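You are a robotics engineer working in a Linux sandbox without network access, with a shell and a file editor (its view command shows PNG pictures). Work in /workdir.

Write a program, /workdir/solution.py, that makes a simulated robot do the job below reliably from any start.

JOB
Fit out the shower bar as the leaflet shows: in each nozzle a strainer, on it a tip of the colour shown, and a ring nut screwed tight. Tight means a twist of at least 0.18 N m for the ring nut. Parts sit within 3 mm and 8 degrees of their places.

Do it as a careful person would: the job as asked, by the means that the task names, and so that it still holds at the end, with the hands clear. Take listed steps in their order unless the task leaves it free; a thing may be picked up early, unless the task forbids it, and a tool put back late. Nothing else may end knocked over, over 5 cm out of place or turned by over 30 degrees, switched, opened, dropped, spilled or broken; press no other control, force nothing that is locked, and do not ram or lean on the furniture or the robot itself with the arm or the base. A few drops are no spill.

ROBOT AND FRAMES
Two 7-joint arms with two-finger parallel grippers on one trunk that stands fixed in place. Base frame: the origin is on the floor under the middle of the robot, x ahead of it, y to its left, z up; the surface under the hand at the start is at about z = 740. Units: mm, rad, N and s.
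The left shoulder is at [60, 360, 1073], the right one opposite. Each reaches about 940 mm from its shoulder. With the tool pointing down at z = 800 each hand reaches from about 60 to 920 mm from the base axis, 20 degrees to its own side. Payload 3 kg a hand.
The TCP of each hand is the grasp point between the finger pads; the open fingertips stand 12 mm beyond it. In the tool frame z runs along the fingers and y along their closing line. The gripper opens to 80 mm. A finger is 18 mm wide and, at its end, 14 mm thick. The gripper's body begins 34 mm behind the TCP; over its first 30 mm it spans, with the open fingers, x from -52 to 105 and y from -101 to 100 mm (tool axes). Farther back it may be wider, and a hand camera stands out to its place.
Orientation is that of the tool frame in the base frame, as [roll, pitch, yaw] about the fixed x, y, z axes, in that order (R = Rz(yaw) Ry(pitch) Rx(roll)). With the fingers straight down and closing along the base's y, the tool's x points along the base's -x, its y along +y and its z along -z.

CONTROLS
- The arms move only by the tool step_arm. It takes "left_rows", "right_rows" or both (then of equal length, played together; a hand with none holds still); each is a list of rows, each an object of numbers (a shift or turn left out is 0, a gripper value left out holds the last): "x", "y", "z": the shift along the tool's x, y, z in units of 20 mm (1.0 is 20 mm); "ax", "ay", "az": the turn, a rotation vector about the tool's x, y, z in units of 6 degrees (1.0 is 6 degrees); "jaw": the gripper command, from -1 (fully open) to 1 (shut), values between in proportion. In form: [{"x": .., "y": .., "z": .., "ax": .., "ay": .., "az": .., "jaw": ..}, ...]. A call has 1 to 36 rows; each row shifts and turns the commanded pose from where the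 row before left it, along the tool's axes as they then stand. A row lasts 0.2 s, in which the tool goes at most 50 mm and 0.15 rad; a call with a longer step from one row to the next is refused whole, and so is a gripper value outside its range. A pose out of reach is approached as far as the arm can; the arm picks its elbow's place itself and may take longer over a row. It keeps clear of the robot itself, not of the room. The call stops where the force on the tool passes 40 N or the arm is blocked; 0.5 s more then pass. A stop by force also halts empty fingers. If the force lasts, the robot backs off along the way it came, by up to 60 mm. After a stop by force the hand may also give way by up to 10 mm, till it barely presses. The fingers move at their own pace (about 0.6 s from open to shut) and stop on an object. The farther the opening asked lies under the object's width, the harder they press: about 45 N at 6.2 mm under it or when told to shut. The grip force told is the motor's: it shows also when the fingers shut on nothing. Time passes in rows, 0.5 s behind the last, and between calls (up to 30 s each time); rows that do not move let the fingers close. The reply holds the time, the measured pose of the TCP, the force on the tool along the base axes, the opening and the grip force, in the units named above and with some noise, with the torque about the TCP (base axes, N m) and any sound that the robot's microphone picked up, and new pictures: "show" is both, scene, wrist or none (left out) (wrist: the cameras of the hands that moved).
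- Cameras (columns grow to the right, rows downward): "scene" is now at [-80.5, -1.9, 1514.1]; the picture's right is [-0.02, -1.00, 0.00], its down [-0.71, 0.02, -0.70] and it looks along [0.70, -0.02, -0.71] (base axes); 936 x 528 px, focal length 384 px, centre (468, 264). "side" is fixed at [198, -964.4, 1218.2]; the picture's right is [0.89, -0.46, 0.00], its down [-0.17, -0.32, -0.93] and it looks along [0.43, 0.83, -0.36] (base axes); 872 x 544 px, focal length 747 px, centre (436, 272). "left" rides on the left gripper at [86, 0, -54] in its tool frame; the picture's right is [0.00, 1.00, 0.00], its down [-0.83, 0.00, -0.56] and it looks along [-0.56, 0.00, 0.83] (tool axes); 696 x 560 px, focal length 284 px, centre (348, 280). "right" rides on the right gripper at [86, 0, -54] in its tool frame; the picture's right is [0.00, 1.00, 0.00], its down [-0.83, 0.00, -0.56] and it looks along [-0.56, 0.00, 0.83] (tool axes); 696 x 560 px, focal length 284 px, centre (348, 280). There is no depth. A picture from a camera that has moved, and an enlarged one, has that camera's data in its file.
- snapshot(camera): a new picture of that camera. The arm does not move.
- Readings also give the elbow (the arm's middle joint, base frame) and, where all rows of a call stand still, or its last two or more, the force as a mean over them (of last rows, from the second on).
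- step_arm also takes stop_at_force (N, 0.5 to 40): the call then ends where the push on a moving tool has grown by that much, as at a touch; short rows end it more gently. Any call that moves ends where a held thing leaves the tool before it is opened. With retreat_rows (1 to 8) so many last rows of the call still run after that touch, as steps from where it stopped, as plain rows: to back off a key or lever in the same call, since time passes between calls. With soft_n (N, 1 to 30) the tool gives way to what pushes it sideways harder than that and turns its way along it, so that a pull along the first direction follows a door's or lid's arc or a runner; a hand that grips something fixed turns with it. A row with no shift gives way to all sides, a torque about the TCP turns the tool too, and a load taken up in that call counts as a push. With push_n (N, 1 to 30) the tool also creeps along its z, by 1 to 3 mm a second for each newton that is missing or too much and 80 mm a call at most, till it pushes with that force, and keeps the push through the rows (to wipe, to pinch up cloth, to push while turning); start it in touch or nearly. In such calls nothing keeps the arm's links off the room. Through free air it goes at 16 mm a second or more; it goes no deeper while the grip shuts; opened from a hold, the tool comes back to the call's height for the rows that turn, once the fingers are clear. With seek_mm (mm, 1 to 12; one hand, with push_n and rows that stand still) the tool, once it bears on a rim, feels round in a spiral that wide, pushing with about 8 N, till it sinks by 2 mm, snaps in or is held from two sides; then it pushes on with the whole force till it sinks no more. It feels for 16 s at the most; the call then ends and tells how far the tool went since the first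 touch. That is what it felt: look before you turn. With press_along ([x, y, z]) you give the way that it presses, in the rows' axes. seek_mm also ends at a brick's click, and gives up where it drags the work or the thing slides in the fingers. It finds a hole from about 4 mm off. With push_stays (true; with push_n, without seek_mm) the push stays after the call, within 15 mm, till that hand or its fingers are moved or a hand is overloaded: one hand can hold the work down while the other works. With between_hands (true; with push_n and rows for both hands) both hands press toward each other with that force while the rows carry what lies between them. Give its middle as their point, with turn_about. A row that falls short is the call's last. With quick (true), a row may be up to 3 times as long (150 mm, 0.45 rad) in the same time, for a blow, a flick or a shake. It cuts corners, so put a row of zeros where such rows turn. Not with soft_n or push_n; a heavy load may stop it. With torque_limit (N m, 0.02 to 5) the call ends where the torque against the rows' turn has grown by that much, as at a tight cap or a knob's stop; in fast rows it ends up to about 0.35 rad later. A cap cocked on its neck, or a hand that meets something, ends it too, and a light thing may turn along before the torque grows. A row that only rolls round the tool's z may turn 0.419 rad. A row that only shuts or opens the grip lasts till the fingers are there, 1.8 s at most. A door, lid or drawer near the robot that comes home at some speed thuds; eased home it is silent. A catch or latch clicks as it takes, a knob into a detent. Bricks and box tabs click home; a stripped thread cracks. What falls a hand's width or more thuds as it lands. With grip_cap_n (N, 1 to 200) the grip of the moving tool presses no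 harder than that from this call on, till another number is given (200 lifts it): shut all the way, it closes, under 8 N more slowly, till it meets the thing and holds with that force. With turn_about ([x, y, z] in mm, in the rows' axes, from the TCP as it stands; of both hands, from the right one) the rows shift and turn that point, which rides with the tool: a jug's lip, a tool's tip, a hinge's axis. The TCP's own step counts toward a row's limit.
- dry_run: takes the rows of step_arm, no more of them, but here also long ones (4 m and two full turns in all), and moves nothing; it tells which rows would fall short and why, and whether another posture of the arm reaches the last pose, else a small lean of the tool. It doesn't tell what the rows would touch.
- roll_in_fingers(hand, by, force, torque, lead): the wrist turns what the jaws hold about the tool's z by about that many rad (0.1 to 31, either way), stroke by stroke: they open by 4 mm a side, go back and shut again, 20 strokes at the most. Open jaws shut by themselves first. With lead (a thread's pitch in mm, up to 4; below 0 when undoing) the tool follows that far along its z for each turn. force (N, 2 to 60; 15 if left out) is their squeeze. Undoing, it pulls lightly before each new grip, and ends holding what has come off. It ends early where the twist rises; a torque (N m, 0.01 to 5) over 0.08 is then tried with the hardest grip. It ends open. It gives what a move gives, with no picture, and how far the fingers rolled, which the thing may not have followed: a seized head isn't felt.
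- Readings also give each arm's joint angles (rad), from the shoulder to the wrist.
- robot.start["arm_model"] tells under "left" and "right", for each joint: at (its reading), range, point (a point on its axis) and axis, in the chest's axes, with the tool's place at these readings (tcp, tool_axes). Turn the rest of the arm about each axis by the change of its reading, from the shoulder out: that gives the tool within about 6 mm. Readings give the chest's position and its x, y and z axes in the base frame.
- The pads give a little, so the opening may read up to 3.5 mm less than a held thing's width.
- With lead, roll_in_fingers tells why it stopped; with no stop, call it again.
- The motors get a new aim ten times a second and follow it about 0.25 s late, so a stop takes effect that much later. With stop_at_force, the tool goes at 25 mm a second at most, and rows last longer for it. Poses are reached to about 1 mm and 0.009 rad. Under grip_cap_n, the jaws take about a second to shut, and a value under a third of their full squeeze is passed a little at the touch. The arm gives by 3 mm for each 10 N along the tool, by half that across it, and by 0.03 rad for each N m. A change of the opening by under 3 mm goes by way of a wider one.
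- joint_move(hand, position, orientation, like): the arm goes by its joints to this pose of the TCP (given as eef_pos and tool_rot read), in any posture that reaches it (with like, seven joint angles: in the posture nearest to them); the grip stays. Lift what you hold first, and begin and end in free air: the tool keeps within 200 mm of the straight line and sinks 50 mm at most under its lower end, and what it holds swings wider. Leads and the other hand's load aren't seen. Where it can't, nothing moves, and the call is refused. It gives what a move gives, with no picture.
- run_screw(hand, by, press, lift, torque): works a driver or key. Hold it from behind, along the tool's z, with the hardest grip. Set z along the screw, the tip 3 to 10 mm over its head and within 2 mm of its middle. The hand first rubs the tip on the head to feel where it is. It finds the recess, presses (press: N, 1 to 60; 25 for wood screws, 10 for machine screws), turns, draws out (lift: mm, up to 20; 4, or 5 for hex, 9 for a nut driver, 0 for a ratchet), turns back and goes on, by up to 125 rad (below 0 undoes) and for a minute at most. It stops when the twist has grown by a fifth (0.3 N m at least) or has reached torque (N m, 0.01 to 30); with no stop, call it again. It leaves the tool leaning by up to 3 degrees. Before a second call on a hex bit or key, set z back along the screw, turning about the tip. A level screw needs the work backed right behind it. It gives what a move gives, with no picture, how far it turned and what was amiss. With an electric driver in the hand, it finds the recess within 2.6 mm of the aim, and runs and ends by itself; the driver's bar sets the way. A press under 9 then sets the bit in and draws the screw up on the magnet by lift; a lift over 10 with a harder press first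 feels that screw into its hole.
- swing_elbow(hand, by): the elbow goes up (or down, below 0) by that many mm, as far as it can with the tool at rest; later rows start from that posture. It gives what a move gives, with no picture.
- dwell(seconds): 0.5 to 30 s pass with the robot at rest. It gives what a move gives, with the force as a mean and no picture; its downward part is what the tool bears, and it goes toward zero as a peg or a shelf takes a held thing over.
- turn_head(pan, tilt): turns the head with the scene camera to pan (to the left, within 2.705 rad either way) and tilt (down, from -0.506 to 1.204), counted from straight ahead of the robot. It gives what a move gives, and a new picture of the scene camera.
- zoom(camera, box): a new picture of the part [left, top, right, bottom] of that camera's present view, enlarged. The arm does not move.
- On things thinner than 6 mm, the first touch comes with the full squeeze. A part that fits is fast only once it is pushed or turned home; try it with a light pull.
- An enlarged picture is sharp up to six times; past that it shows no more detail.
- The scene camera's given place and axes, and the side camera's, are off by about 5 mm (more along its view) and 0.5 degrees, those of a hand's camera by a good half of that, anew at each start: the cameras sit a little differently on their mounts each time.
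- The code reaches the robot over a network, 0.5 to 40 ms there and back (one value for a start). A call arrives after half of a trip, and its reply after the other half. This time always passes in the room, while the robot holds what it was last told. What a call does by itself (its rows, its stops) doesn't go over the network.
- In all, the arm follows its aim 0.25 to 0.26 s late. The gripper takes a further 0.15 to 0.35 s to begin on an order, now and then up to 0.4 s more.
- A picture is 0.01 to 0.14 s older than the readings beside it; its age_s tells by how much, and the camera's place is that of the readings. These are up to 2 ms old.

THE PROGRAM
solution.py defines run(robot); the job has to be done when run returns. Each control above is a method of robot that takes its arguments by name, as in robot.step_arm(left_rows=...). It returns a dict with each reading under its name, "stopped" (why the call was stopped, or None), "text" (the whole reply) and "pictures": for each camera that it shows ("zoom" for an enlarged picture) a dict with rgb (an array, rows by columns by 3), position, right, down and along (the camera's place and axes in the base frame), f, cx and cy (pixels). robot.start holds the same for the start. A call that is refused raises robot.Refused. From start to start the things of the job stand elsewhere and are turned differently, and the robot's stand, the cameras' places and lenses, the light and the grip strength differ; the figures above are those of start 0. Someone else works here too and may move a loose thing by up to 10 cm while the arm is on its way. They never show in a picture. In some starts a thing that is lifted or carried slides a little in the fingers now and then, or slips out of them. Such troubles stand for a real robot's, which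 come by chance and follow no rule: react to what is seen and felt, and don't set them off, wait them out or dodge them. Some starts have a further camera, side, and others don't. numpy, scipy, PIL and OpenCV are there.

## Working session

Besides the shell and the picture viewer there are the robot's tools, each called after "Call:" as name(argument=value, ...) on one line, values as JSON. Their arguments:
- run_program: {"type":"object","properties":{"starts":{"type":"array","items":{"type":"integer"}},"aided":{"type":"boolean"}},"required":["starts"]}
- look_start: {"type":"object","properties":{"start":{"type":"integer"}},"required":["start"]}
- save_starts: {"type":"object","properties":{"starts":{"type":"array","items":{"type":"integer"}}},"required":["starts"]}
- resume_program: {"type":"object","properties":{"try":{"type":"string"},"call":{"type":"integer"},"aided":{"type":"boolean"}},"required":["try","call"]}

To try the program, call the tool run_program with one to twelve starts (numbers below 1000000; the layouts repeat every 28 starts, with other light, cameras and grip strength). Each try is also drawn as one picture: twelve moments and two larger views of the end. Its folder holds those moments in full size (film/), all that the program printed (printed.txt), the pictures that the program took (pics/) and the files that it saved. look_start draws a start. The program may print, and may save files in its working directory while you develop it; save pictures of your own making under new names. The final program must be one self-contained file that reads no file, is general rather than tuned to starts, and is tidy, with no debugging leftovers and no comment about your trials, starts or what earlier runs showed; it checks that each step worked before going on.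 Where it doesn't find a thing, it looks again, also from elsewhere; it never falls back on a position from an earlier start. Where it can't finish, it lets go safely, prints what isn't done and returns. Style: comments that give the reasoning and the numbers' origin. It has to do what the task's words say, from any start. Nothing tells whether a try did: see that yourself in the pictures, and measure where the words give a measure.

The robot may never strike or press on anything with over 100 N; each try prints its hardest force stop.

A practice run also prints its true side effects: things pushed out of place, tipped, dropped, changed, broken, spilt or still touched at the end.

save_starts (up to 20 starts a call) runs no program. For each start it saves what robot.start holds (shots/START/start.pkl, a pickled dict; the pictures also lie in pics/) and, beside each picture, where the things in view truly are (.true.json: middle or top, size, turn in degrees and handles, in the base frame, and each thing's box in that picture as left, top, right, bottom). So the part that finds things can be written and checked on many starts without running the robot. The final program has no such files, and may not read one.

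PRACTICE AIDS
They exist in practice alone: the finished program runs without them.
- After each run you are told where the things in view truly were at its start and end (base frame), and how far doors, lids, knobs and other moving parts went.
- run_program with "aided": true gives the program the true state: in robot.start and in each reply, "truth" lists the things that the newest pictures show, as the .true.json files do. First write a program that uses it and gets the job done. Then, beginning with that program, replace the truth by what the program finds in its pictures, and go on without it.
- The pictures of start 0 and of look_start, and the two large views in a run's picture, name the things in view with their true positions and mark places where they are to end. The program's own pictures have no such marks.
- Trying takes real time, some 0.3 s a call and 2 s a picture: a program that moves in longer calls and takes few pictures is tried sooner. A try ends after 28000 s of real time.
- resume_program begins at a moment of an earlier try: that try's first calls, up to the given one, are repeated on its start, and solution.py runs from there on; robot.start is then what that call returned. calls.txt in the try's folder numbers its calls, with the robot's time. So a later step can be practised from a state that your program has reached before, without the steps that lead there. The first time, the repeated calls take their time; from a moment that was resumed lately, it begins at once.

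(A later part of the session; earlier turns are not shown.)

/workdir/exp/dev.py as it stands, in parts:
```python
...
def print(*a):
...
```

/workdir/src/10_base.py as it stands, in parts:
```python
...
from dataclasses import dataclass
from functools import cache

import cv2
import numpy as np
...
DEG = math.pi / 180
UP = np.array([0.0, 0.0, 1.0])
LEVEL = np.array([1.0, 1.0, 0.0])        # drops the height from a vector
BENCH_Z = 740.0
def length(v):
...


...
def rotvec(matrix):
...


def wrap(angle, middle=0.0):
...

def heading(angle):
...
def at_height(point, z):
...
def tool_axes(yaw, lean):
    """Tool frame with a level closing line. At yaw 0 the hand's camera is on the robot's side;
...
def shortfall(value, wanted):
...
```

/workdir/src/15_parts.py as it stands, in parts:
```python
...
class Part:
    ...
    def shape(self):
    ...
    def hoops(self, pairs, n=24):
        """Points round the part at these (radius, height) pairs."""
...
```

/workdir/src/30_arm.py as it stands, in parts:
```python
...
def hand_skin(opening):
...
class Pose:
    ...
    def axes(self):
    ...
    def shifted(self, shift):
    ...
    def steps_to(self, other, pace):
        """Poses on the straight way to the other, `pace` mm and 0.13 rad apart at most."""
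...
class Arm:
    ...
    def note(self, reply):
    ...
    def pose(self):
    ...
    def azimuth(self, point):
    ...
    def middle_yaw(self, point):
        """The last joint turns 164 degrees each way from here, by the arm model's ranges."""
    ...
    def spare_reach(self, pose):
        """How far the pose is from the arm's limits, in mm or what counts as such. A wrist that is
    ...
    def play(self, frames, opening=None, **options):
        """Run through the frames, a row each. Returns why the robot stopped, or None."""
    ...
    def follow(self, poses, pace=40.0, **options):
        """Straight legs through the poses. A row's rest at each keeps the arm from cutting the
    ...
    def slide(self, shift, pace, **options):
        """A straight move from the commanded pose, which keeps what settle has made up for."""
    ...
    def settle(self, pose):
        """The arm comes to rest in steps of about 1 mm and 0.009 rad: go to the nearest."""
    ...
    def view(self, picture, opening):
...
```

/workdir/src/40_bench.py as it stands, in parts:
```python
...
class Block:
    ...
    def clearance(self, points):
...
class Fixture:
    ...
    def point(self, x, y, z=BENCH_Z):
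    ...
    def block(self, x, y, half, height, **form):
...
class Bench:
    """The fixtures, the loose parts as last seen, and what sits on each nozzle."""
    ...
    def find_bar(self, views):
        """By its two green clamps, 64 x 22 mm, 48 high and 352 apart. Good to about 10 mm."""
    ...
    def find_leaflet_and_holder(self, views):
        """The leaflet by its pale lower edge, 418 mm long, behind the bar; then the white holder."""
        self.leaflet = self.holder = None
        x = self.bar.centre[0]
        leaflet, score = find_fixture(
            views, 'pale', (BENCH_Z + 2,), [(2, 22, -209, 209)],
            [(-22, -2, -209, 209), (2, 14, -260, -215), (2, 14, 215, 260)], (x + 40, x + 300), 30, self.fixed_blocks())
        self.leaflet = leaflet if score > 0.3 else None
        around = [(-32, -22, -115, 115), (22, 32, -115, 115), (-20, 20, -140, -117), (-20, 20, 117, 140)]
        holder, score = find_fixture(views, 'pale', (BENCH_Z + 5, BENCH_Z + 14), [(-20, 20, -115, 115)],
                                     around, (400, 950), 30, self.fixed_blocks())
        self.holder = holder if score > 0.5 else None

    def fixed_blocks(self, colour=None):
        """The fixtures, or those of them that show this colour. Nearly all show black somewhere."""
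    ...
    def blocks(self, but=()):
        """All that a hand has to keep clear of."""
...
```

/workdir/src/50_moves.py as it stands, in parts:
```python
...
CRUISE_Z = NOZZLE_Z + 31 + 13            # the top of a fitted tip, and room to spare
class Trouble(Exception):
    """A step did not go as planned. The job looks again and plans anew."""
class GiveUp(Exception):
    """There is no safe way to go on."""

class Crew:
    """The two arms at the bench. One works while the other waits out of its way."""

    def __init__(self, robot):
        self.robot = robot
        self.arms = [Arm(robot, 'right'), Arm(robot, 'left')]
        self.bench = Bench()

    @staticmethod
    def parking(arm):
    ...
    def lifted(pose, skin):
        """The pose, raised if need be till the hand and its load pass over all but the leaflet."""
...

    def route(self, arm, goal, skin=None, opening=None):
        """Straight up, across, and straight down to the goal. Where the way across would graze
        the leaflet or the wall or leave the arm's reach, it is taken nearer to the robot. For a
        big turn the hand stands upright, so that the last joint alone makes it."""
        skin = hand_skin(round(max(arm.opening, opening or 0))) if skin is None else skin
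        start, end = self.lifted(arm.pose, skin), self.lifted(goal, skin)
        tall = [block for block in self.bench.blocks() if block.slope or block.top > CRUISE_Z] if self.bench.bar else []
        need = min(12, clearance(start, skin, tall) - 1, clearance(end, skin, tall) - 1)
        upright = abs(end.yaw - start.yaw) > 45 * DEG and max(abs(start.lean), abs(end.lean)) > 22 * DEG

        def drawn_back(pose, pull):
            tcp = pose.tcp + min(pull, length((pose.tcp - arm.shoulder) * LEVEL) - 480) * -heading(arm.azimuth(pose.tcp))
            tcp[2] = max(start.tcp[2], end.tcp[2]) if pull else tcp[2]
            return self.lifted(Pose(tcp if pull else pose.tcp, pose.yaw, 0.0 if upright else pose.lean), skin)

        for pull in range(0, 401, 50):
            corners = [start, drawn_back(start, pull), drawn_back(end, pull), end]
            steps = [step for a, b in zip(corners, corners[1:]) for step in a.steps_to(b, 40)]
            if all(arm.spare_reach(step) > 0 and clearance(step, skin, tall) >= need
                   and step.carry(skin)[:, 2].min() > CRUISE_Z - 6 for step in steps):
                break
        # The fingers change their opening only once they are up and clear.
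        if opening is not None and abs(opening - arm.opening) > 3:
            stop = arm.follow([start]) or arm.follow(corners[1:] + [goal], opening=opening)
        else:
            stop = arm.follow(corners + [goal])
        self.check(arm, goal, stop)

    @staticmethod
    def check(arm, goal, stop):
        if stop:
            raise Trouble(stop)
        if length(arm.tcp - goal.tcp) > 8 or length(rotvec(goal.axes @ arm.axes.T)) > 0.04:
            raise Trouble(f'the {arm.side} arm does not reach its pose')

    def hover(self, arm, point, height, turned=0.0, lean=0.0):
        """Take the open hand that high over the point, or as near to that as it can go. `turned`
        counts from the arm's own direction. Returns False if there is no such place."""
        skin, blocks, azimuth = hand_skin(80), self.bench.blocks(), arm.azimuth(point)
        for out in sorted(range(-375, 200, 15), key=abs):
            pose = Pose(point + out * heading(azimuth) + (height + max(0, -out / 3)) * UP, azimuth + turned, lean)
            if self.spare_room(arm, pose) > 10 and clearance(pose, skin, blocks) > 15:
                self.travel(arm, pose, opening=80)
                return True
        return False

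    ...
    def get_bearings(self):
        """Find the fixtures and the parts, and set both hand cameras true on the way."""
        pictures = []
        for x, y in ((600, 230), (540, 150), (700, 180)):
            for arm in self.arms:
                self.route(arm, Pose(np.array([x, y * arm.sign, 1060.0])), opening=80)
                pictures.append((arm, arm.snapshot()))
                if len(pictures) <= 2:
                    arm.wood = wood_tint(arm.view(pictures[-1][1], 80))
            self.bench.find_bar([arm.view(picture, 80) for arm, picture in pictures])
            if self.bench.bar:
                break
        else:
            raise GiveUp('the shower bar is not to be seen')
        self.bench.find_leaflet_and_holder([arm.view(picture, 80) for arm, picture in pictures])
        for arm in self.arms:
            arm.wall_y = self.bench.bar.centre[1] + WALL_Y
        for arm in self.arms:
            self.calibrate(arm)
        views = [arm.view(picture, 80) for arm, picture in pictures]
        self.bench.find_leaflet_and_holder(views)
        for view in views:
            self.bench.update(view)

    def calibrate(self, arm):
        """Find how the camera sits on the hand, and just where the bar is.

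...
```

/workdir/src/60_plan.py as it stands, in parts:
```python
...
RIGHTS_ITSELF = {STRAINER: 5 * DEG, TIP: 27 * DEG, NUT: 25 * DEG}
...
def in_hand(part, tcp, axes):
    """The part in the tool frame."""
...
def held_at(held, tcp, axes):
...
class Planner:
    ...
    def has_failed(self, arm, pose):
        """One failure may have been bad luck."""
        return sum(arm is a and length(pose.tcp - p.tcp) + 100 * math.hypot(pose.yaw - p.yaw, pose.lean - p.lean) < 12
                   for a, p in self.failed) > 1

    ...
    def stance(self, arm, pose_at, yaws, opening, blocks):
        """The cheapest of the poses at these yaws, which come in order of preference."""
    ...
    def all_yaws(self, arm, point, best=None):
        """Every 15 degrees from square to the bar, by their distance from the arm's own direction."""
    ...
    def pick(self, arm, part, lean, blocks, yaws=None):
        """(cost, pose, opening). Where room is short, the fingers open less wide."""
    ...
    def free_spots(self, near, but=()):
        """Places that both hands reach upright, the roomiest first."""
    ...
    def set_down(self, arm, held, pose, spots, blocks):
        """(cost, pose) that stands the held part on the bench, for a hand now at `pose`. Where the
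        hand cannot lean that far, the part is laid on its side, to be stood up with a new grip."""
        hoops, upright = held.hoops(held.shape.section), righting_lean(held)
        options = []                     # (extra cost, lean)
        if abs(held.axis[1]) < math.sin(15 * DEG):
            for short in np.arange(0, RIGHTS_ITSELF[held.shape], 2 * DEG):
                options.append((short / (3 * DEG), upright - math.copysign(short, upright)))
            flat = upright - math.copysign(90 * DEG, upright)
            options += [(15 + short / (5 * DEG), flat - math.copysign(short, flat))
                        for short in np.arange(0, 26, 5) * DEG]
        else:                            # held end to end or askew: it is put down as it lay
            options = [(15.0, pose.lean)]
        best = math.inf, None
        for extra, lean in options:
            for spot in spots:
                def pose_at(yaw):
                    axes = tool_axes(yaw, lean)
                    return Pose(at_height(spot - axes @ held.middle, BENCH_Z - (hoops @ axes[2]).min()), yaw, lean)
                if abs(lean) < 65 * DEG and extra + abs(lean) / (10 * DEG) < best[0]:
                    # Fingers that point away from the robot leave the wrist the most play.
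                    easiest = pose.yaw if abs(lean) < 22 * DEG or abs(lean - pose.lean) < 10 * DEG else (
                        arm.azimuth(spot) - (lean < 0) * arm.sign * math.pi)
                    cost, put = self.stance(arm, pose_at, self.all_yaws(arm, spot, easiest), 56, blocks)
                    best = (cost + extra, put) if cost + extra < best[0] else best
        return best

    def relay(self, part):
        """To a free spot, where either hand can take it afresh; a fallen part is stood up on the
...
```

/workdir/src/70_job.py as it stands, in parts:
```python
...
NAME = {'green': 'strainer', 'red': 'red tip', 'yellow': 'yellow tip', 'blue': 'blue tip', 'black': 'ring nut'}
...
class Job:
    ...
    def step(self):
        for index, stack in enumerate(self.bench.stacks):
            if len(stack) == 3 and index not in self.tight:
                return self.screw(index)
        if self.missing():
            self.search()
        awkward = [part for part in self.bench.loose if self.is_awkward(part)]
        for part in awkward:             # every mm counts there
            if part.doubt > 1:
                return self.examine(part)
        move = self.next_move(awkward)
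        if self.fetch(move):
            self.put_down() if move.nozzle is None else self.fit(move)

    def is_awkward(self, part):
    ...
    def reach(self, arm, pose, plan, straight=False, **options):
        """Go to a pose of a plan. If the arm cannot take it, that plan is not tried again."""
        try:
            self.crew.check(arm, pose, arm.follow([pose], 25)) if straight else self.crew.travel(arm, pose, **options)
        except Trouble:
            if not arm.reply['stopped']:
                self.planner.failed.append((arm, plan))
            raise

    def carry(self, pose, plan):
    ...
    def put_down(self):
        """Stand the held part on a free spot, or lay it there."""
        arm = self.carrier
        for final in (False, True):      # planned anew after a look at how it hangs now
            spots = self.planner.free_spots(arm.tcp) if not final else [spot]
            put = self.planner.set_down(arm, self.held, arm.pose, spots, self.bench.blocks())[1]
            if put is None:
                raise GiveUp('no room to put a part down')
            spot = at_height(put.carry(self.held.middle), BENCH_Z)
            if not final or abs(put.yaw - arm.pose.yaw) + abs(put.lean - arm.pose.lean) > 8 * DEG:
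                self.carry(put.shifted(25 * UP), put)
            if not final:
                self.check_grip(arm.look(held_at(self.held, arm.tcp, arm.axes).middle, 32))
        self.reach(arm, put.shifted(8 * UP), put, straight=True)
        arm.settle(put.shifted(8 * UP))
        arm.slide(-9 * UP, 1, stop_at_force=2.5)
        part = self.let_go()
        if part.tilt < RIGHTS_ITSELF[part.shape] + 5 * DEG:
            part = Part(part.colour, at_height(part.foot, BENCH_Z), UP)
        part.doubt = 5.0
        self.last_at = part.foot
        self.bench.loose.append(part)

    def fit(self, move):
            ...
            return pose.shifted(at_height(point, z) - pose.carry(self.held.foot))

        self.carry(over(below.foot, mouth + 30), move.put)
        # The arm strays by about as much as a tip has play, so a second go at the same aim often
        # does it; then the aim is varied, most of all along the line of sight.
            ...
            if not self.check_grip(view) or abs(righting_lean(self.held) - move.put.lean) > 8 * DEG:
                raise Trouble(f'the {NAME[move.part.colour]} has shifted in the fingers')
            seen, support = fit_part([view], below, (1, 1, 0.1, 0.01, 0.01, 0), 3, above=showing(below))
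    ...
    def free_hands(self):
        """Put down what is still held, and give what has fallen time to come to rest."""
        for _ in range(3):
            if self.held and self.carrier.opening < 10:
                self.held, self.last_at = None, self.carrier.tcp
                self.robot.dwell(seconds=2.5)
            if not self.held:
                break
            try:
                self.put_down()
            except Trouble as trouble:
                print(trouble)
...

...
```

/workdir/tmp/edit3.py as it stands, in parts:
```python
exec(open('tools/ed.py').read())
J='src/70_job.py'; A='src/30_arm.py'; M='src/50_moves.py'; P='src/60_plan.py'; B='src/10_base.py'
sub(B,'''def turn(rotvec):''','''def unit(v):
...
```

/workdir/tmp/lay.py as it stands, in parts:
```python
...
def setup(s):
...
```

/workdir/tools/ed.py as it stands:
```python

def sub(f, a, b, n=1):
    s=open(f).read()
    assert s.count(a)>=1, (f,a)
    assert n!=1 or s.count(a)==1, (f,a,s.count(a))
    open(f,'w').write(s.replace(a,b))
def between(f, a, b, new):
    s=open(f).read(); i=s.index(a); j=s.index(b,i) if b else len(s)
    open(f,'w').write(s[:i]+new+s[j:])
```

View /workdir/start0/pics/000_scene.png

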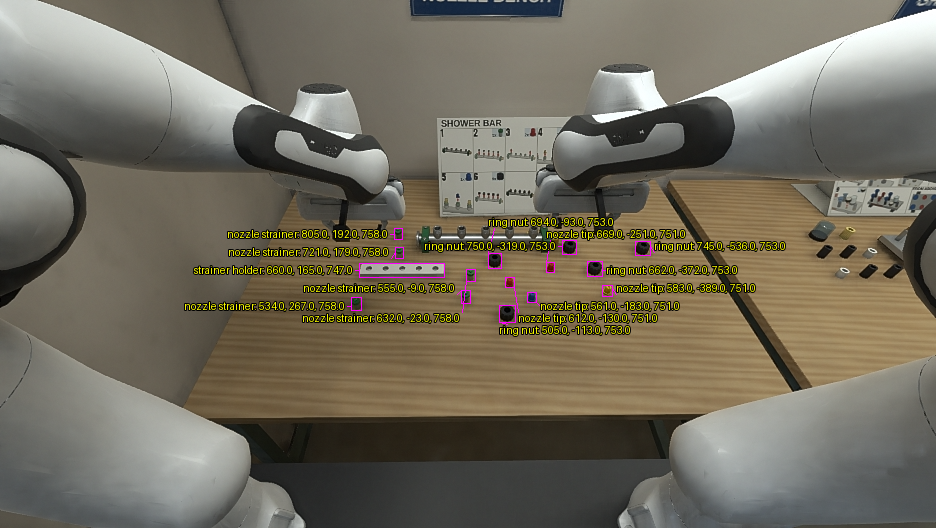

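```bash
cd /workdir && cp -r src tmp/src_bak5 && python3 - <<'E'
exec(open('tools/ed.py').read())
f='src/50_moves.py'
between(f,"    def route(self","    def hover(",'''    def route(self, arm, goal, skin=None, opening=None):
        """Straight up, across, and straight down to the goal. Where the way across would graze
        the leaflet or the wall or leave the arm's reach, it is taken nearer to the robot. For a
        big turn the hand stands upright, so that the last joint alone makes it."""
        skin = hand_skin(round(max(arm.opening, opening or 0))) if skin is None else skin
        start, end = self.lifted(arm.pose, skin), self.lifted(goal, skin)
        tall = [block for block in self.bench.blocks() if block.slope or block.top > CRUISE_Z] if self.bench.bar else []
        room = min(12, clearance(start, skin, tall) - 1, clearance(end, skin, tall) - 1)
        reach = min(0, arm.spare_reach(start), arm.spare_reach(end))
        big_turn = abs(end.yaw - start.yaw) > 45 * DEG and max(abs(start.lean), abs(end.lean)) > 22 * DEG

        def corner(pose, pull, upright):
            tcp = pose.tcp
            if pull:
                pull = min(pull, length((tcp - arm.shoulder) * LEVEL) - 480)
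                tcp = at_height(tcp - pull * heading(arm.azimuth(tcp)), max(start.tcp[2], end.tcp[2]))
            return self.lifted(Pose(tcp, pose.yaw, 0.0 if upright else pose.lean), skin)

        def flaw(step):
            low = shortfall(step.carry(skin)[:, 2].min(), CRUISE_Z - 6)
            return shortfall(arm.spare_reach(step), reach) + 10 * (low + shortfall(clearance(step, skin, tall), room))

        least = math.inf
        for upright, pull in product((big_turn, not big_turn), range(0, 401, 50)):
            way = [start, corner(start, pull, upright), corner(end, pull, upright), end]
            worst = max(flaw(step) for a, b in zip(way, way[1:]) for step in a.steps_to(b, 40))
            if worst < least:
                least, corners = worst, way
            if worst == 0:
                break
        # The fingers change their opening only once they are up and clear.
        if opening is not None and abs(opening - arm.opening) > 3:
            stop = arm.follow([start]) or arm.follow(corners[1:] + [goal], opening=opening)
        else:
            stop = arm.follow(corners + [goal])
        self.check(arm, goal, stop)

    def check(self, arm, goal, stop):
        self.knocks += is_knock(stop)
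        if self.knocks > 3 and is_knock(stop):
            raise GiveUp('the arms keep meeting things that were not seen')
        if stop:
            raise Trouble(stop)
        if length(arm.tcp - goal.tcp) > 8 or length(rotvec(goal.axes @ arm.axes.T)) > 0.04:
            raise Trouble(f'the {arm.side} arm does not reach its pose')

''')
sub(f,'''class Crew:
''','''def is_knock(stop):
    return bool(stop) and ('blocked' in stop or 'limit' in stop)


class Crew:
''')
sub(f,"        self.bench = Bench()\n","        self.bench = Bench()\n        self.knocks = 0\n")
between(f,"            self.bench.find_bar([arm","        for arm in self.arms:\n            arm.wall_y",'''            views = [arm.view(picture, 80) for arm, picture in pictures]
            self.bench.find_bar(views)
            if self.bench.bar and self.bench.find_leaflet_and_holder(views):
                break
        if not self.bench.bar:
            raise GiveUp('the shower bar is not to be seen')
''')
sub('src/10_base.py',"from functools import cache\n","from functools import cache\nfrom itertools import product\n")
f='src/40_bench.py'
sub(f,"        self.holder = holder if score > 0.5 else None\n","        self.holder = holder if score > 0.5 else None\n        return bool(self.leaflet and self.holder)\n")
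sub(f,'''behind the bar; then the white holder."""''','''behind the bar; then the white holder.
        Returns whether both were found."""''')
f='src/60_plan.py'
sub(f,"length(pose.tcp - p.tcp) + 100 * math.hypot(pose.yaw - p.yaw, pose.lean - p.lean) < 12","length(pose.tcp - p.tcp) / 5 + 100 * math.hypot(pose.yaw - p.yaw, pose.lean - p.lean) < 12")
sub(f,'''                    # Fingers that point away from the robot leave the wrist the most play.
''','''                    # Fingers that point back at the robot leave the wrist the most play.
''')
sub(f,"arm.azimuth(spot) - (lean < 0) * arm.sign * math.pi)","arm.azimuth(spot) - (lean > 0) * arm.sign * math.pi)")
f='src/70_job.py'
sub(f,'''            if not arm.reply['stopped']:
                self.planner.failed.append((arm, plan))
''','''            stop = arm.reply['stopped']
            self.planner.failed += [(arm, plan)] * (2 if is_knock(stop) else 0 if stop else 1)
''')
sub(f,"If the arm cannot take it, that plan is not tried again.","A plan is given up after one knock, or two poses not reached.")
between(f,"        for _ in range(3):\n            if self.held and","            try:\n                self.put_down()",'''        for _ in range(3):
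            if self.held:
                self.carrier.note(self.robot.dwell(seconds=1.5))
                if self.carrier.opening < 10:
                    self.held, self.last_at = None, self.carrier.tcp
                    self.robot.dwell(seconds=2.0)
            if not self.held:
                break
''')
sub(f,'''        self.reach(arm, put.shifted(8 * UP), put, straight=True)
        arm.settle(put.shifted(8 * UP))
        arm.slide(-9 * UP, 1, stop_at_force=2.5)
''','''        self.reach(arm, put.shifted(25 * UP), put, straight=True)
        arm.settle(put.shifted(25 * UP))
        if not arm.slide(-18 * UP, 3, stop_at_force=4):
            arm.slide(-8 * UP, 1, stop_at_force=2.5)
''')
sub(f,'''                raise Trouble(f'the {NAME[move.part.colour]} has shifted in the fingers')''','''                raise Trouble(f'the {NAME[move.part.colour]} is no longer in the fingers as it was')''')
E
cat > tmp/t9.py <<'E'
# offline: fallen parts at random places -> number of relays needed, worst route flaw
exec(open('/workdir/tmp/lay.py').read().split("if __name__")[0])
import time
def _p(p): return 'None' if p is None else 'y%.0f l%.0f' % (p.yaw / DEG, p.lean / DEG)
rng=np.random.default_rng(int(sys.argv[2]))
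j,T=setup(int(sys.argv[1])); b=j.bench
LIE={'green':(80,7.3),'red':(78,11),'black':(90,17.6)}
for k in range(int(sys.argv[3])):
    col=['green','green','red','black'][k%4]
    while True:
        at=b.bar.point(rng.uniform(-350,110),rng.uniform(-450,400)); a=rng.uniform(0,6.28)
        tilt,z=LIE[col]; t=tilt*DEG if col!='red' else 102*DEG
        p=Part(col,at_height(at,740+z),math.sin(t)*heading(a)+math.cos(t)*UP)
        pts=p.hoops(p.shape.section); p.foot[2]+=740-pts[:,2].min()
        if min(bl.clearance(p.hoops(p.shape.section)) for bl in b.blocks())>0: break
    out=[];t0=time.time();p0=p
    for n in range(4):
        b.loose.append(p); m=j.planner.relay(p); b.loose.remove(p)
        if not m.arm: out.append('NONE');break
        held=in_hand(p,m.pick.tcp,m.pick.axes);put=j.planner.set_down(m.arm,held,m.pick,j.planner.free_spots(p.foot),b.blocks())[1]
        p=held_at(held,put.tcp,put.axes)
        out.append('%s[%s>%s r%.0f/%.0f c%.0f]'%(m.arm.side[0],_p(m.pick),_p(put),m.arm.spare_reach(m.pick),m.arm.spare_reach(put),m.cost))
        if p.tilt<RIGHTS_ITSELF[p.shape]+5*DEG: break
    print(col,(p0.foot-b.bar.centre)[:2].round(),'%.0f'%(a/DEG),*out,'%.0fs'%(time.time()-t0),flush=True)
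E
python3 tmp/t9.py 10 0 24 > tmp/a.txt & python3 tmp/t9.py 13 1 24 > tmp/b.txt; wait; cat tmp/a.txt tmp/b.txt | cut -c1-170
```

```text
green [ -57. -221.] 15 r[y27 l3>y30 l-7 r83/64 c26] r[y18 l-52>y225 l38 r69/16 c17] 6s
green [-342.  241.] 328 l[y-32 l-44>y-210 l36 r78/19 c15] 1s
red [ 80. 243.] 1 l[y-179 l-8>y-135 l-20 r13/12 c26] l[y45 l-52>y-210 l34 r62/19 c17] 2s
black [  44. -421.] 263 r[y83 l0>y90 l0 r45/27 c25] l[y-90 l-52>y-225 l36 r71/19 c17] 1s
green [-269.  284.] 195 l[y15 l-16>y15 l-1 r68/19 c25] r[y195 l-4>y195 l1 r45/41 c23] l[y-165 l0>y-165 l0 r15/15 c23] l[y-165 l0>y-165 l0 r15/15 c23] 2s
green [-212.  -91.] 10 r[y-61 l-0>y-60 l-0 r17/13 c23] r[y12 l-52>y225 l28 r67/16 c16] 6s
red [-293.  120.] 233 l[y-127 l-52>y-210 l36 r31/19 c21] 1s
black [101. 133.] 234 l[y-187 l-12>y-135 l-12 r10/11 c26] l[y-74 l-52>y-210 l36 r84/19 c17] 5s
green [ -77. -163.] 141 r[y34 l-0>y30 l-0 r82/26 c23] r[y137 l-52>y225 l28 r37/16 c16] 8s
green [  60. -257.] 224 r[y44 l24>y45 l-56 r45/76 c16] 0s
red [-311.  258.] 283 l[y-77 l-44>y-210 l36 r85/19 c23] 1s
black [-240.  295.] 21 l[y-159 l24>y-30 l-56 r26/75 c19] 1s
green [-195. -322.] 162 r[y162 l0>y165 l-0 r33/25 c25] r[y165 l0>y165 l-0 r25/25 c25] r[y165 l0>y165 l-0 r25/25 c25] r[y165 l0>y165 l-0 r25/25 c25] 5s
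green [  16. -254.] 19 r[y-28 l0>y-30 l0 r36/28 c23] r[y17 l-52>y225 l28 r68/16 c16] 4s
red [ -83. -196.] 242 r[y-13 l0>y-15 l0 r56/26 c23] l[y-120 l-52>y-225 l36 r93/19 c21] 7s
black [-258.  351.] 131 l[y-49 l0>y-45 l0 r15/17 c23] r[y135 l-52>y225 l36 r83/15 c17] 1s
green [-301.   85.] 334 l[y-206 l20>y-30 l-60 r20/74 c16] 1s
green [-147.  361.] 180 l[y-48 l0>y-45 l0 r50/16 c23] r[y2 l24>y30 l-56 r11/11 c16] 4s
red [-154.   77.] 358 l[y-2 l-12>y0 l0 r64/21 c24] l[y-0 l-52>y-210 l34 r68/19 c17] 3s
black [ 87. -59.] 273 r[y16 l19>y105 l19 r8/11 c32] r[y2 l-52>y225 l36 r63/18 c17] 8s
green [-121.   -0.] 283 r[y103 l20>y45 l-60 r68/31 c19] 1s
green [-159.  174.] 256 r[y76 l12>y90 l-64 r64/16 c20] 1s
red [  79. -352.] 262 r[y82 l28>y45 l-54 r15/76 c23] 1s
black [ 77. 373.] 5 l[y-175 l-8>y-135 l-8 r17/12 c25] l[y45 l-52>y-210 l36 r62/19 c17] 2s
green [-115.  358.] 52 l[y-128 l20>y-30 l-60 r46/44 c18] 1s
green [-337.  190.] 194 l[y-166 l0>y-165 l-0 r31/32 c25] l[y-165 l0>y-165 l-0 r32/40 c25] l[y15 l12>y-30 l-64 r12/32 c17] 4s
red [-198.  220.] 109 r[y109 l-52>y225 l36 r40/18 c21] 1s
black [-141. -336.] 145 r[y-35 l8>y45 l-58 r23/43 c22] 0s
green [-256. -227.] 270 r[y-90 l-52>y225 l28 r61/17 c16] 1s
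green [-221.  -38.] 353 r[y173 l24>y45 l-56 r26/44 c16] 1s
red [ 92. 166.] 195 NONE 6s
black [-223. -313.] 349 r[y-11 l-52>y225 l36 r75/17 c17] 1s
green [-113. -352.] 224 r[y44 l20>y45 l-60 r35/30 c16] 1s
green [-332.   -1.] 165 r[y-15 l-16>y-15 l-1 r62/38 c25] r[y165 l-4>y165 l1 r30/50 c23] r[y165 l0>y165 l0 r47/47 c23] r[y165 l0>y165 l0 r47/47 c23] 2s
red [-321.   95.] 307 r[y-53 l-12>y-60 l0 r37/11 c24] l[y-60 l-52>y-225 l34 r63/17 c18] 2s
black [ -77. -229.] 302 r[y122 l12>y45 l-58 r44/43 c25] 0s
green [-282.  247.] 246 l[y-114 l-52>y-210 l28 r91/20 c16] 1s
green [  12. -287.] 289 r[y100 l0>y105 l0 r57/47 c26] l[y-66 l-52>y-225 l28 r64/16 c16] 4s
red [-262. -381.] 308 r[y-52 l-52>y225 l36 r66/17 c21] 1s
black [ 46. 295.] 170 l[y-45 l0>y-45 l0 r24/43 c23] r[y-10 l20>y30 l-56 r10/11 c20] 7s
green [-224. -444.] 232 r[y-128 l-52>y225 l28 r44/17 c16] 1s
green [-19. 260.] 101 l[y-79 l20>y-30 l-60 r75/44 c16] 1s
red [-251.   93.] 290 r[y110 l0>y105 l-12 r48/77 c24] l[y-75 l-52>y-225 l34 r80/17 c18] 2s
black [ 62. -91.] 212 r[y5 l-0>y0 l-0 r33/48 c23] l[y27 l12>y-45 l-58 r13/40 c21] 4s
green [-339.  122.] 331 r[y-29 l-40>y225 l40 r58/18 c16] 1s
green [ 30. 303.] 238 l[y-122 l0>y-120 l-0 r30/44 c25] l[y-120 l-44>y-210 l36 r78/20 c16] 2s
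red [-237.  203.] 76 l[y76 l-48>y-210 l36 r12/20 c22] 2s
black [  32. -397.] 297 r[y-63 l0>y-60 l0 r15/11 c23] l[y-60 l-52>y-225 l36 r62/17 c17] 2s
```

```bash
cd /workdir && python3 - <<'E'
exec(open('tools/ed.py').read())
f='src/60_plan.py'
between(f,"        best = math.inf, None\n        for extra, lean in options:","    def relay(",'''
        def easiest_yaw(spot, lean):
            """A lying part is best taken up again if its top points away from the robot, and
            fingers that point back at the robot leave the wrist the most play."""
            x, y, z = tool_axes(0, lean) @ held.axis
            if abs(z) < 0.7:
                return wrap(arm.azimuth(spot) - math.atan2(y, x), arm.middle_yaw(spot))
            if abs(lean) < 22 * DEG or abs(lean - pose.lean) < 10 * DEG:
                return pose.yaw
            return arm.azimuth(spot) - (lean > 0) * arm.sign * math.pi

        best = math.inf, None
        for (extra, lean), spot in product(options, spots):
            def pose_at(yaw):
                axes = tool_axes(yaw, lean)
                return Pose(at_height(spot - axes @ held.middle, BENCH_Z - (hoops @ axes[2]).min()), yaw, lean)
            if abs(lean) < 65 * DEG and extra + abs(lean) / (10 * DEG) < best[0]:
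                cost, put = self.stance(arm, pose_at, self.all_yaws(arm, spot, easiest_yaw(spot, lean)), 56, blocks)
                best = (cost + extra, put) if cost + extra < best[0] else best
        return best

''')
E
python3 tmp/t9.py 10 0 40 > tmp/a.txt & python3 tmp/t9.py 13 1 40 > tmp/b.txt; wait; cat tmp/a.txt tmp/b.txt | awk '{n=gsub(/>/,">"); c[n]++; if(n>2||/NONE/)print} END{for(k in c)print k,c[k]}' | cut -c1-190; grep -h ">.*>" tmp/a.txt | head -8
```

```text
red [ 28. -42.] 84 NONE 7s
red [ 92. 166.] 195 NONE 6s
green [ 97. 208.] 285 NONE 6s
0 3
1 40
2 37
green [ -57. -221.] 15 r[y27 l3>y45 l-7 r83/64 c26] r[y33 l-52>y225 l38 r73/16 c17] 6s
red [ 80. 243.] 1 l[y-179 l-8>y-120 l-20 r13/29 c26] l[y60 l-52>y-210 l34 r62/19 c17] 2s
black [  44. -421.] 263 r[y-97 l0>y45 l0 r16/30 c25] r[y45 l-52>y225 l36 r76/16 c17] 2s
green [-269.  284.] 195 l[y15 l-16>y-210 l-1 r68/17 c25] l[y-30 l-52>y-210 l41 r75/19 c18] 1s
green [-212.  -91.] 10 r[y-61 l-0>y-30 l-0 r17/27 c23] r[y42 l-44>y225 l36 r75/16 c16] 6s
black [101. 133.] 234 l[y-187 l-12>y-90 l-12 r10/53 c25] l[y-29 l-52>y-210 l36 r75/19 c17] 5s
green [ -77. -163.] 141 r[y34 l-0>y-60 l-0 r82/11 c23] r[y47 l-52>y225 l28 r76/17 c16] 8s
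green [-195. -322.] 162 r[y162 l0>y45 l-0 r33/30 c25] r[y45 l-44>y225 l36 r76/16 c16] 2s
```

```bash
cd /workdir && cat src/*.py exp/dev.py exp/drop.py > solution.py && python3 -c "import ast;ast.parse(open('solution.py').read())" && python3 -m pyflakes solution.py 2>/dev/null | head
```

```text
(no output)
```

Call:
run_program(starts=[9,10,5,8,0,1], aided=true)

```text
start 9: the program ran to its end; ended at 1490 s after 951 calls; force stops 0; side effects: none; picture: runs/016_start9/film.png
truly, at the start (base frame, mm): nozzle strainer middle [577.0, -134.0, 758.0], turned 144.0 degrees; nozzle tip middle [501.0, -45.0, 751.0], turned -99.0 degrees; nozzle strainer middle [602.0, -61.0, 758.0], turned 25.0 degrees; nozzle tip middle [680.0, -160.0, 751.0], turned -28.0 degrees; nozzle strainer middle [562.0, 124.0, 758.0], turned 65.0 degrees; nozzle tip middle [742.0, 10.0, 751.0], turned 149.0 degrees; nozzle strainer middle [728.0, 158.0, 758.0], turned -136.0 degrees; nozzle tip middle [611.0, -316.0, 751.0], turned -117.0 degrees; nozzle strainer middle [821.0, 20.0, 758.0], turned 45.0 degrees; nozzle tip middle [721.0, -188.0, 751.0], turned 167.0 degrees; ring nut middle [703.0, -60.0, 753.0], turned 25.0 degrees; ring nut middle [884.0, -423.0, 753.0], turned -13.0 degrees; ring nut middle [811.0, -190.0, 753.0], turned -115.0 degrees; ring nut middle [634.0, -252.0, 753.0], turned 58.0 degrees; ring nut middle [747.0, -575.0, 753.0], turned -88.0 degrees; strainer holder middle [660.0, 115.0, 747.0], turned -90.0 degrees
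truly, at the end (base frame, mm): nozzle strainer middle [770.0, -260.0, 804.0], turned 128.0 degrees; nozzle tip middle [771.0, -260.0, 828.0], turned -119.0 degrees; nozzle strainer middle [769.0, -190.0, 804.0], turned 9.0 degrees; nozzle tip middle [771.0, -50.0, 828.0], turned -15.0 degrees; nozzle strainer middle [770.0, -50.0, 804.0], turned 42.0 degrees; nozzle tip middle [771.0, -120.0, 828.0], turned 126.0 degrees; nozzle strainer middle [769.0, 20.0, 804.0], turned -149.0 degrees; nozzle tip middle [770.0, -190.0, 828.0], turned -104.0 degrees; nozzle strainer middle [770.0, -120.0, 804.0], turned -104.0 degrees; nozzle tip middle [770.0, 20.0, 828.0], turned 170.0 degrees; ring nut middle [770.0, -50.0, 812.0], turned 24.0 degrees; ring nut middle [770.0, -260.0, 812.0], turned -13.0 degrees; ring nut middle [770.0, -120.0, 812.0], turned -129.0 degrees; ring nut middle [770.0, -190.0, 812.0], turned 45.0 degrees; ring nut middle [770.0, 20.0, 812.0], turned 137.0 degrees; strainer holder middle [660.0, 115.0, 747.0], turned -90.0 degrees
385 the strainer is no longer in the fingers as it was
768 the blue tip is no longer in the fingers as it was
836 the ring nut is no longer in the fingers as it was
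1490 The shower bar is fitted out.

start 10: the program ran to its end; ended at 1320 s after 804 calls; force stops 0; side effects: none; picture: runs/016_start10/film.png
truly, at the start (base frame, mm): nozzle strainer middle [587.0, 239.0, 758.0], turned 90.0 degrees; nozzle tip middle [572.0, -32.0, 751.0], turned 37.0 degrees; nozzle strainer middle [730.0, 260.0, 758.0], turned 48.0 degrees; nozzle tip middle [731.0, 74.0, 751.0], turned -169.0 degrees; nozzle strainer middle [584.0, 91.0, 758.0], turned -132.0 degrees; nozzle tip middle [704.0, -38.0, 751.0], turned -130.0 degrees; nozzle strainer middle [605.0, 357.0, 758.0], turned 152.0 degrees; nozzle tip middle [863.0, 2.0, 751.0], turned 137.0 degrees; nozzle strainer middle [819.0, 34.0, 758.0], turned 92.0 degrees; nozzle tip middle [593.0, 47.0, 751.0], turned 67.0 degrees; ring nut middle [626.0, -220.0, 753.0], turned 102.0 degrees; ring nut middle [639.0, -154.0, 753.0], turned -164.0 degrees; ring nut middle [745.0, -417.0, 753.0], turned -126.0 degrees; ring nut middle [532.0, -166.0, 753.0], turned -178.0 degrees; ring nut middle [726.0, -92.0, 753.0], turned 22.0 degrees; strainer holder middle [660.0, 265.0, 747.0], turned -90.0 degrees
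truly, at the end (base frame, mm): nozzle strainer middle [771.0, 29.0, 804.0], turned 11.0 degrees; nozzle tip middle [770.0, -110.0, 828.0], turned 21.0 degrees; nozzle strainer middle [770.0, 100.0, 804.0], turned 63.0 degrees; nozzle tip middle [769.0, -40.0, 828.0], turned 85.0 degrees; nozzle strainer middle [769.0, -40.0, 804.0], turned -162.0 degrees; nozzle tip middle [770.0, 29.0, 828.0], turned 15.0 degrees; nozzle strainer middle [770.0, 170.0, 804.0], turned 136.0 degrees; nozzle tip middle [770.0, 100.0, 828.0], turned 132.0 degrees; nozzle strainer middle [769.0, -110.0, 804.0], turned 76.0 degrees; nozzle tip middle [770.0, 170.0, 828.0], turned 84.0 degrees; ring nut middle [770.0, -110.0, 812.0], turned 87.0 degrees; ring nut middle [770.0, 100.0, 812.0], turned -164.0 degrees; ring nut middle [770.0, 30.0, 812.0], turned 140.0 degrees; ring nut middle [770.0, -40.0, 812.0], turned -177.0 degrees; ring nut middle [770.0, 170.0, 812.0], turned 58.0 degrees; strainer holder middle [660.0, 265.0, 747.0], turned -90.0 degrees
352 the strainer is no longer in the fingers as it was
617 the blue tip is no longer in the fingers as it was
892 the ring nut is no longer in the fingers as it was
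1320 The shower bar is fitted out.

start 5: the program ran to its end; ended at 1052 s after 676 calls; force stops 0; side effects: none; picture: runs/016_start5/film.png
truly, at the start (base frame, mm): nozzle strainer middle [723.0, -28.0, 758.0], turned 76.0 degrees; nozzle tip middle [697.0, -135.0, 751.0], turned -174.0 degrees; nozzle strainer middle [581.0, -24.0, 758.0], turned 135.0 degrees; nozzle tip middle [559.0, -170.0, 751.0], turned 58.0 degrees; nozzle strainer middle [734.0, 254.0, 758.0], turned 115.0 degrees; nozzle tip middle [760.0, -490.0, 751.0], turned -106.0 degrees; nozzle strainer middle [647.0, -116.0, 758.0], turned -37.0 degrees; nozzle tip middle [648.0, -59.0, 751.0], turned -14.0 degrees; nozzle strainer middle [856.0, 198.0, 758.0], turned -127.0 degrees; nozzle tip middle [819.0, -422.0, 751.0], turned 47.0 degrees; ring nut middle [824.0, -112.0, 753.0], turned -103.0 degrees; ring nut middle [673.0, -347.0, 753.0], turned 73.0 degrees; ring nut middle [560.0, -259.0, 753.0], turned 128.0 degrees; ring nut middle [684.0, -197.0, 753.0], turned -12.0 degrees; ring nut middle [825.0, -341.0, 753.0], turned 7.0 degrees; strainer holder middle [660.0, 115.0, 747.0], turned -90.0 degrees
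truly, at the end (base frame, mm): nozzle strainer middle [770.0, -190.0, 804.0], turned 89.0 degrees; nozzle tip middle [771.0, 20.0, 828.0], turned -174.0 degrees; nozzle strainer middle [770.0, -120.0, 804.0], turned 120.0 degrees; nozzle tip middle [770.0, -190.0, 828.0], turned 57.0 degrees; nozzle strainer middle [771.0, -50.0, 804.0], turned 150.0 degrees; nozzle tip middle [770.0, -120.0, 828.0], turned -77.0 degrees; nozzle strainer middle [770.0, -259.0, 804.0], turned -37.0 degrees; nozzle tip middle [771.0, -49.0, 828.0], turned -15.0 degrees; nozzle strainer middle [771.0, 20.0, 804.0], turned -154.0 degrees; nozzle tip middle [770.0, -259.0, 828.0], turned 77.0 degrees; ring nut middle [770.0, 20.0, 812.0], turned -116.0 degrees; ring nut middle [770.0, -260.0, 812.0], turned 74.0 degrees; ring nut middle [770.0, -120.0, 812.0], turned 113.0 degrees; ring nut middle [770.0, -50.0, 812.0], turned -12.0 degrees; ring nut middle [770.0, -190.0, 812.0], turned -7.0 degrees; strainer holder middle [660.0, 115.0, 747.0], turned -90.0 degrees
218 the strainer is no longer in the fingers as it was
391 the red tip is no longer in the fingers as it was
526 the ring nut is no longer in the fingers as it was
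1052 The shower bar is fitted out.

start 8: the program ran to its end; ended at 1120 s after 723 calls; force stops 0; side effects: none; picture: runs/016_start8/film.png
truly, at the start (base frame, mm): nozzle strainer middle [541.0, 193.0, 758.0], turned -113.0 degrees; nozzle tip middle [572.0, -49.0, 751.0], turned 69.0 degrees; nozzle strainer middle [677.0, 8.0, 758.0], turned -120.0 degrees; nozzle tip middle [614.0, -114.0, 751.0], turned -149.0 degrees; nozzle strainer middle [803.0, 257.0, 758.0], turned 166.0 degrees; nozzle tip middle [528.0, 123.0, 751.0], turned -64.0 degrees; nozzle strainer middle [726.0, 55.0, 758.0], turned -37.0 degrees; nozzle tip middle [817.0, -332.0, 751.0], turned -134.0 degrees; nozzle strainer middle [711.0, 382.0, 758.0], turned 71.0 degrees; nozzle tip middle [599.0, 271.0, 751.0], turned 176.0 degrees; ring nut middle [753.0, -350.0, 753.0], turned -35.0 degrees; ring nut middle [472.0, -169.0, 753.0], turned 72.0 degrees; ring nut middle [765.0, -249.0, 753.0], turned -126.0 degrees; ring nut middle [690.0, -105.0, 753.0], turned 70.0 degrees; ring nut middle [815.0, -53.0, 753.0], turned 146.0 degrees; strainer holder middle [660.0, 265.0, 747.0], turned -90.0 degrees
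truly, at the end (base frame, mm): nozzle strainer middle [770.0, 100.0, 804.0], turned -114.0 degrees; nozzle tip middle [770.0, -110.0, 828.0], turned 52.0 degrees; nozzle strainer middle [770.0, -110.0, 804.0], turned -136.0 degrees; nozzle tip middle [770.0, 100.0, 828.0], turned -124.0 degrees; nozzle tip middle [770.0, 30.0, 828.0], turned -65.0 degrees; nozzle strainer middle [770.0, -40.0, 804.0], turned -7.0 degrees; nozzle tip middle [769.0, -40.0, 828.0], turned -105.0 degrees; nozzle strainer middle [770.0, 30.0, 804.0], turned 171.0 degrees; nozzle tip middle [771.0, 170.0, 828.0], turned 174.0 degrees; ring nut middle [770.0, -110.0, 812.0], turned -34.0 degrees; ring nut middle [770.0, 30.0, 812.0], turned 133.0 degrees; ring nut middle [770.0, -40.0, 812.0], turned -141.0 degrees; ring nut middle [770.0, 100.0, 812.0], turned 61.0 degrees; ring nut middle [770.0, 170.0, 812.0], turned 159.0 degrees; strainer holder middle [660.0, 265.0, 747.0], turned -90.0 degrees
172 the strainer is no longer in the fingers as it was
333 the red tip is no longer in the fingers as it was
586 the ring nut is no longer in the fingers as it was
1120 The shower bar is fitted out.

start 0: the program ran to its end; ended at 1119 s after 761 calls; force stops 0; side effects: none; picture: runs/016_start0/film.png
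truly, at the start (base frame, mm): nozzle strainer middle [534.0, 267.0, 758.0], turned 77.0 degrees; nozzle tip middle [669.0, -251.0, 751.0], turned 43.0 degrees; nozzle strainer middle [805.0, 192.0, 758.0], turned 105.0 degrees; nozzle tip middle [822.0, -215.0, 751.0], turned 76.0 degrees; nozzle strainer middle [721.0, 179.0, 758.0], turned 11.0 degrees; nozzle tip middle [561.0, -183.0, 751.0], turned 93.0 degrees; nozzle strainer middle [632.0, -23.0, 758.0], turned -17.0 degrees; nozzle tip middle [583.0, -389.0, 751.0], turned -26.0 degrees; nozzle strainer middle [555.0, -9.0, 758.0], turned -176.0 degrees; nozzle tip middle [612.0, -130.0, 751.0], turned 180.0 degrees; ring nut middle [745.0, -536.0, 753.0], turned 43.0 degrees; ring nut middle [505.0, -113.0, 753.0], turned -178.0 degrees; ring nut middle [694.0, -93.0, 753.0], turned 174.0 degrees; ring nut middle [750.0, -319.0, 753.0], turned 160.0 degrees; ring nut middle [662.0, -372.0, 753.0], turned -31.0 degrees; strainer holder middle [660.0, 165.0, 747.0], turned -90.0 degrees
truly, at the end (base frame, mm): nozzle strainer middle [770.0, -69.0, 804.0], turned 61.0 degrees; nozzle tip middle [769.0, -210.0, 828.0], turned 19.0 degrees; nozzle strainer middle [770.0, 70.0, 804.0], turned 104.0 degrees; nozzle tip middle [770.0, 0.0, 828.0], turned 72.0 degrees; nozzle strainer middle [771.0, 0.0, 804.0], turned -3.0 degrees; nozzle tip middle [770.0, -69.0, 828.0], turned 91.0 degrees; nozzle strainer middle [770.0, -210.0, 804.0], turned -32.0 degrees; nozzle tip middle [770.0, -140.0, 828.0], turned -19.0 degrees; nozzle strainer middle [770.0, -140.0, 804.0], turned 168.0 degrees; nozzle tip middle [770.0, 70.0, 828.0], turned -152.0 degrees; ring nut middle [770.0, -210.0, 812.0], turned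 60.0 degrees; ring nut middle [770.0, 0.0, 812.0], turned -178.0 degrees; ring nut middle [770.0, 70.0, 812.0], turned 160.0 degrees; ring nut middle [770.0, -70.0, 812.0], turned 132.0 degrees; ring nut middle [770.0, -140.0, 812.0], turned -29.0 degrees; strainer holder middle [660.0, 165.0, 747.0], turned -90.0 degrees
179 the strainer is no longer in the fingers as it was
461 the red tip is no longer in the fingers as it was
589 the ring nut is no longer in the fingers as it was
1119 The shower bar is fitted out.

start 1: the program ran to its end; ended at 1149 s after 765 calls; force stops 0; side effects: none; picture: runs/016_start1/film.png
truly, at the start (base frame, mm): nozzle strainer middle [718.0, 113.0, 758.0], turned -118.0 degrees; nozzle tip middle [628.0, -276.0, 751.0], turned -133.0 degrees; nozzle strainer middle [607.0, -137.0, 758.0], turned 107.0 degrees; nozzle tip middle [559.0, -74.0, 751.0], turned -8.0 degrees; nozzle strainer middle [646.0, -69.0, 758.0], turned -49.0 degrees; nozzle tip middle [681.0, -159.0, 751.0], turned 88.0 degrees; nozzle strainer middle [787.0, 129.0, 758.0], turned 69.0 degrees; nozzle tip middle [645.0, -576.0, 751.0], turned -178.0 degrees; nozzle strainer middle [706.0, -25.0, 758.0], turned 113.0 degrees; nozzle tip middle [716.0, -393.0, 751.0], turned 121.0 degrees; ring nut middle [601.0, -476.0, 753.0], turned 9.0 degrees; ring nut middle [692.0, -258.0, 753.0], turned 96.0 degrees; ring nut middle [664.0, -470.0, 753.0], turned 56.0 degrees; ring nut middle [508.0, -376.0, 753.0], turned 30.0 degrees; ring nut middle [801.0, -388.0, 753.0], turned 165.0 degrees; strainer holder middle [660.0, 115.0, 747.0], turned -90.0 degrees
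truly, at the end (base frame, mm): nozzle strainer middle [769.0, -49.0, 804.0], turned -135.0 degrees; nozzle tip middle [770.0, -259.0, 828.0], turned -134.0 degrees; nozzle strainer middle [770.0, -259.0, 804.0], turned 106.0 degrees; nozzle tip middle [769.0, -49.0, 828.0], turned -10.0 degrees; nozzle strainer middle [770.0, -189.0, 804.0], turned -146.0 degrees; nozzle tip middle [769.0, -120.0, 828.0], turned 81.0 degrees; nozzle strainer middle [771.0, 20.0, 804.0], turned 99.0 degrees; nozzle tip middle [770.0, -189.0, 828.0], turned -150.0 degrees; nozzle strainer middle [769.0, -120.0, 804.0], turned 128.0 degrees; nozzle tip middle [770.0, 20.0, 828.0], turned -169.0 degrees; ring nut middle [770.0, -120.0, 812.0], turned 47.0 degrees; ring nut middle [770.0, 20.0, 812.0], turned 112.0 degrees; ring nut middle [770.0, -260.0, 812.0], turned 87.0 degrees; ring nut middle [770.0, -50.0, 812.0], turned 45.0 degrees; ring nut middle [770.0, -190.0, 812.0], turned 178.0 degrees; strainer holder middle [660.0, 115.0, 747.0], turned -90.0 degrees
149 the strainer is no longer in the fingers as it was
371 the red tip is no longer in the fingers as it was
611 the ring nut is no longer in the fingers as it was
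1149 The shower bar is fitted out.
```

```bash
cd /workdir; python3 tools/summ.py runs/016_start{9,10,5,8,0,1} | grep -v PRINT | cut -c1-330; grep -h "real" runs/016_*/log.txt
```

```text
runs/016_start9 | tries gre0 blu0 bla0  | fetch 28 examine 8 search 5 put 8 screw 5 swing 4 elbow-wall 184.0
   low: #5 fetch green 0.09, #6 fetch green 0.01, #8 fetch red 0.10, #9 fetch red 0.05, #14 fetch black 0.10, #16 fetch black 0.07, #30 check_grip green 0.06, #41 fetch green 0.12, #42 examine green 0.11, #49 check_grip green 0.33, #77 check_grip blue 0.15, #86 check_grip black 0.01, #93 examine black 0.26, #117 screw black 0.35
runs/016_start10 | tries gre0 blu0 bla0  | fetch 26 examine 8 search 4 put 6 screw 5 swing 1 elbow-wall 181.0
   low: #3 fetch green 0.08, #4 fetch green 0.03, #6 examine black 0.09, #10 examine blue 0.01, #11 examine black 0.04, #12 fetch black 0.28, #14 fetch black 0.10, #33 check_grip green 0.09, #34 fetch green 0.06, #35 examine green 0.10, #36 fetch green 0.33, #65 fetch yellow 0.18, #71 check_grip blue 0.13, #73 fetch blue 0.21 ..
runs/016_start5 | tries gre0 red0 bla0  | fetch 22 examine 3 search 4 put 3 screw 5 swing 0 elbow-wall 184.0
   low: #2 fetch black 0.20, #4 fetch black 0.09, #23 check_grip green 0.05, #29 fetch green 0.11, #30 examine green 0.10, #45 check_grip red 0.13, #74 check_grip black -0.00 
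runs/016_start8 | tries gre0 red0 bla0  | fetch 24 examine 4 search 4 put 4 screw 5 swing 2 elbow-wall 182.0
   low: #1 examine black 0.09, #2 fetch black 0.31, #4 fetch black 0.14, #18 check_grip green 0.10, #19 fetch green 0.11, #20 examine green 0.08, #35 fetch green 0.19, #41 check_grip red 0.11, #77 check_grip black 0.13, #81 check_grip black 0.29, #82 examine black 0.06 
runs/016_start0 | tries gre0 gre2 red0 bla0  | fetch 23 examine 4 search 5 put 3 screw 5 swing 0 elbow-wall 179.0
   low: #2 fetch yellow 0.09, #3 fetch yellow 0.03, #17 check_grip green 0.07, #25 fetch green 0.13, #26 examine green 0.07, #45 fetch red 0.00, #46 examine red 0.00, #48 fetch red 0.12, #49 fetch red 0.03, #53 check_grip red 0.01, #77 check_grip black 0.02 
runs/016_start1 | tries gre0 red0 bla0  | fetch 25 examine 4 search 4 put 4 screw 5 swing 2 elbow-wall 182.0
   low: #13 check_grip green 0.04, #19 fetch green 0.06, #20 examine green 0.09, #40 check_grip red 0.03, #41 fetch red 0.23, #42 examine red 0.10, #46 examine red 0.33, #78 check_grip black 0.02 
1119.4  real 1760 cpu 36
1148.8  real 1805 cpu 38
1319.5  real 1971 cpu 70
1052.2  real 1691 cpu 29
1120.2  real 1725 cpu 39
1489.7  real 2135 cpu 87
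```

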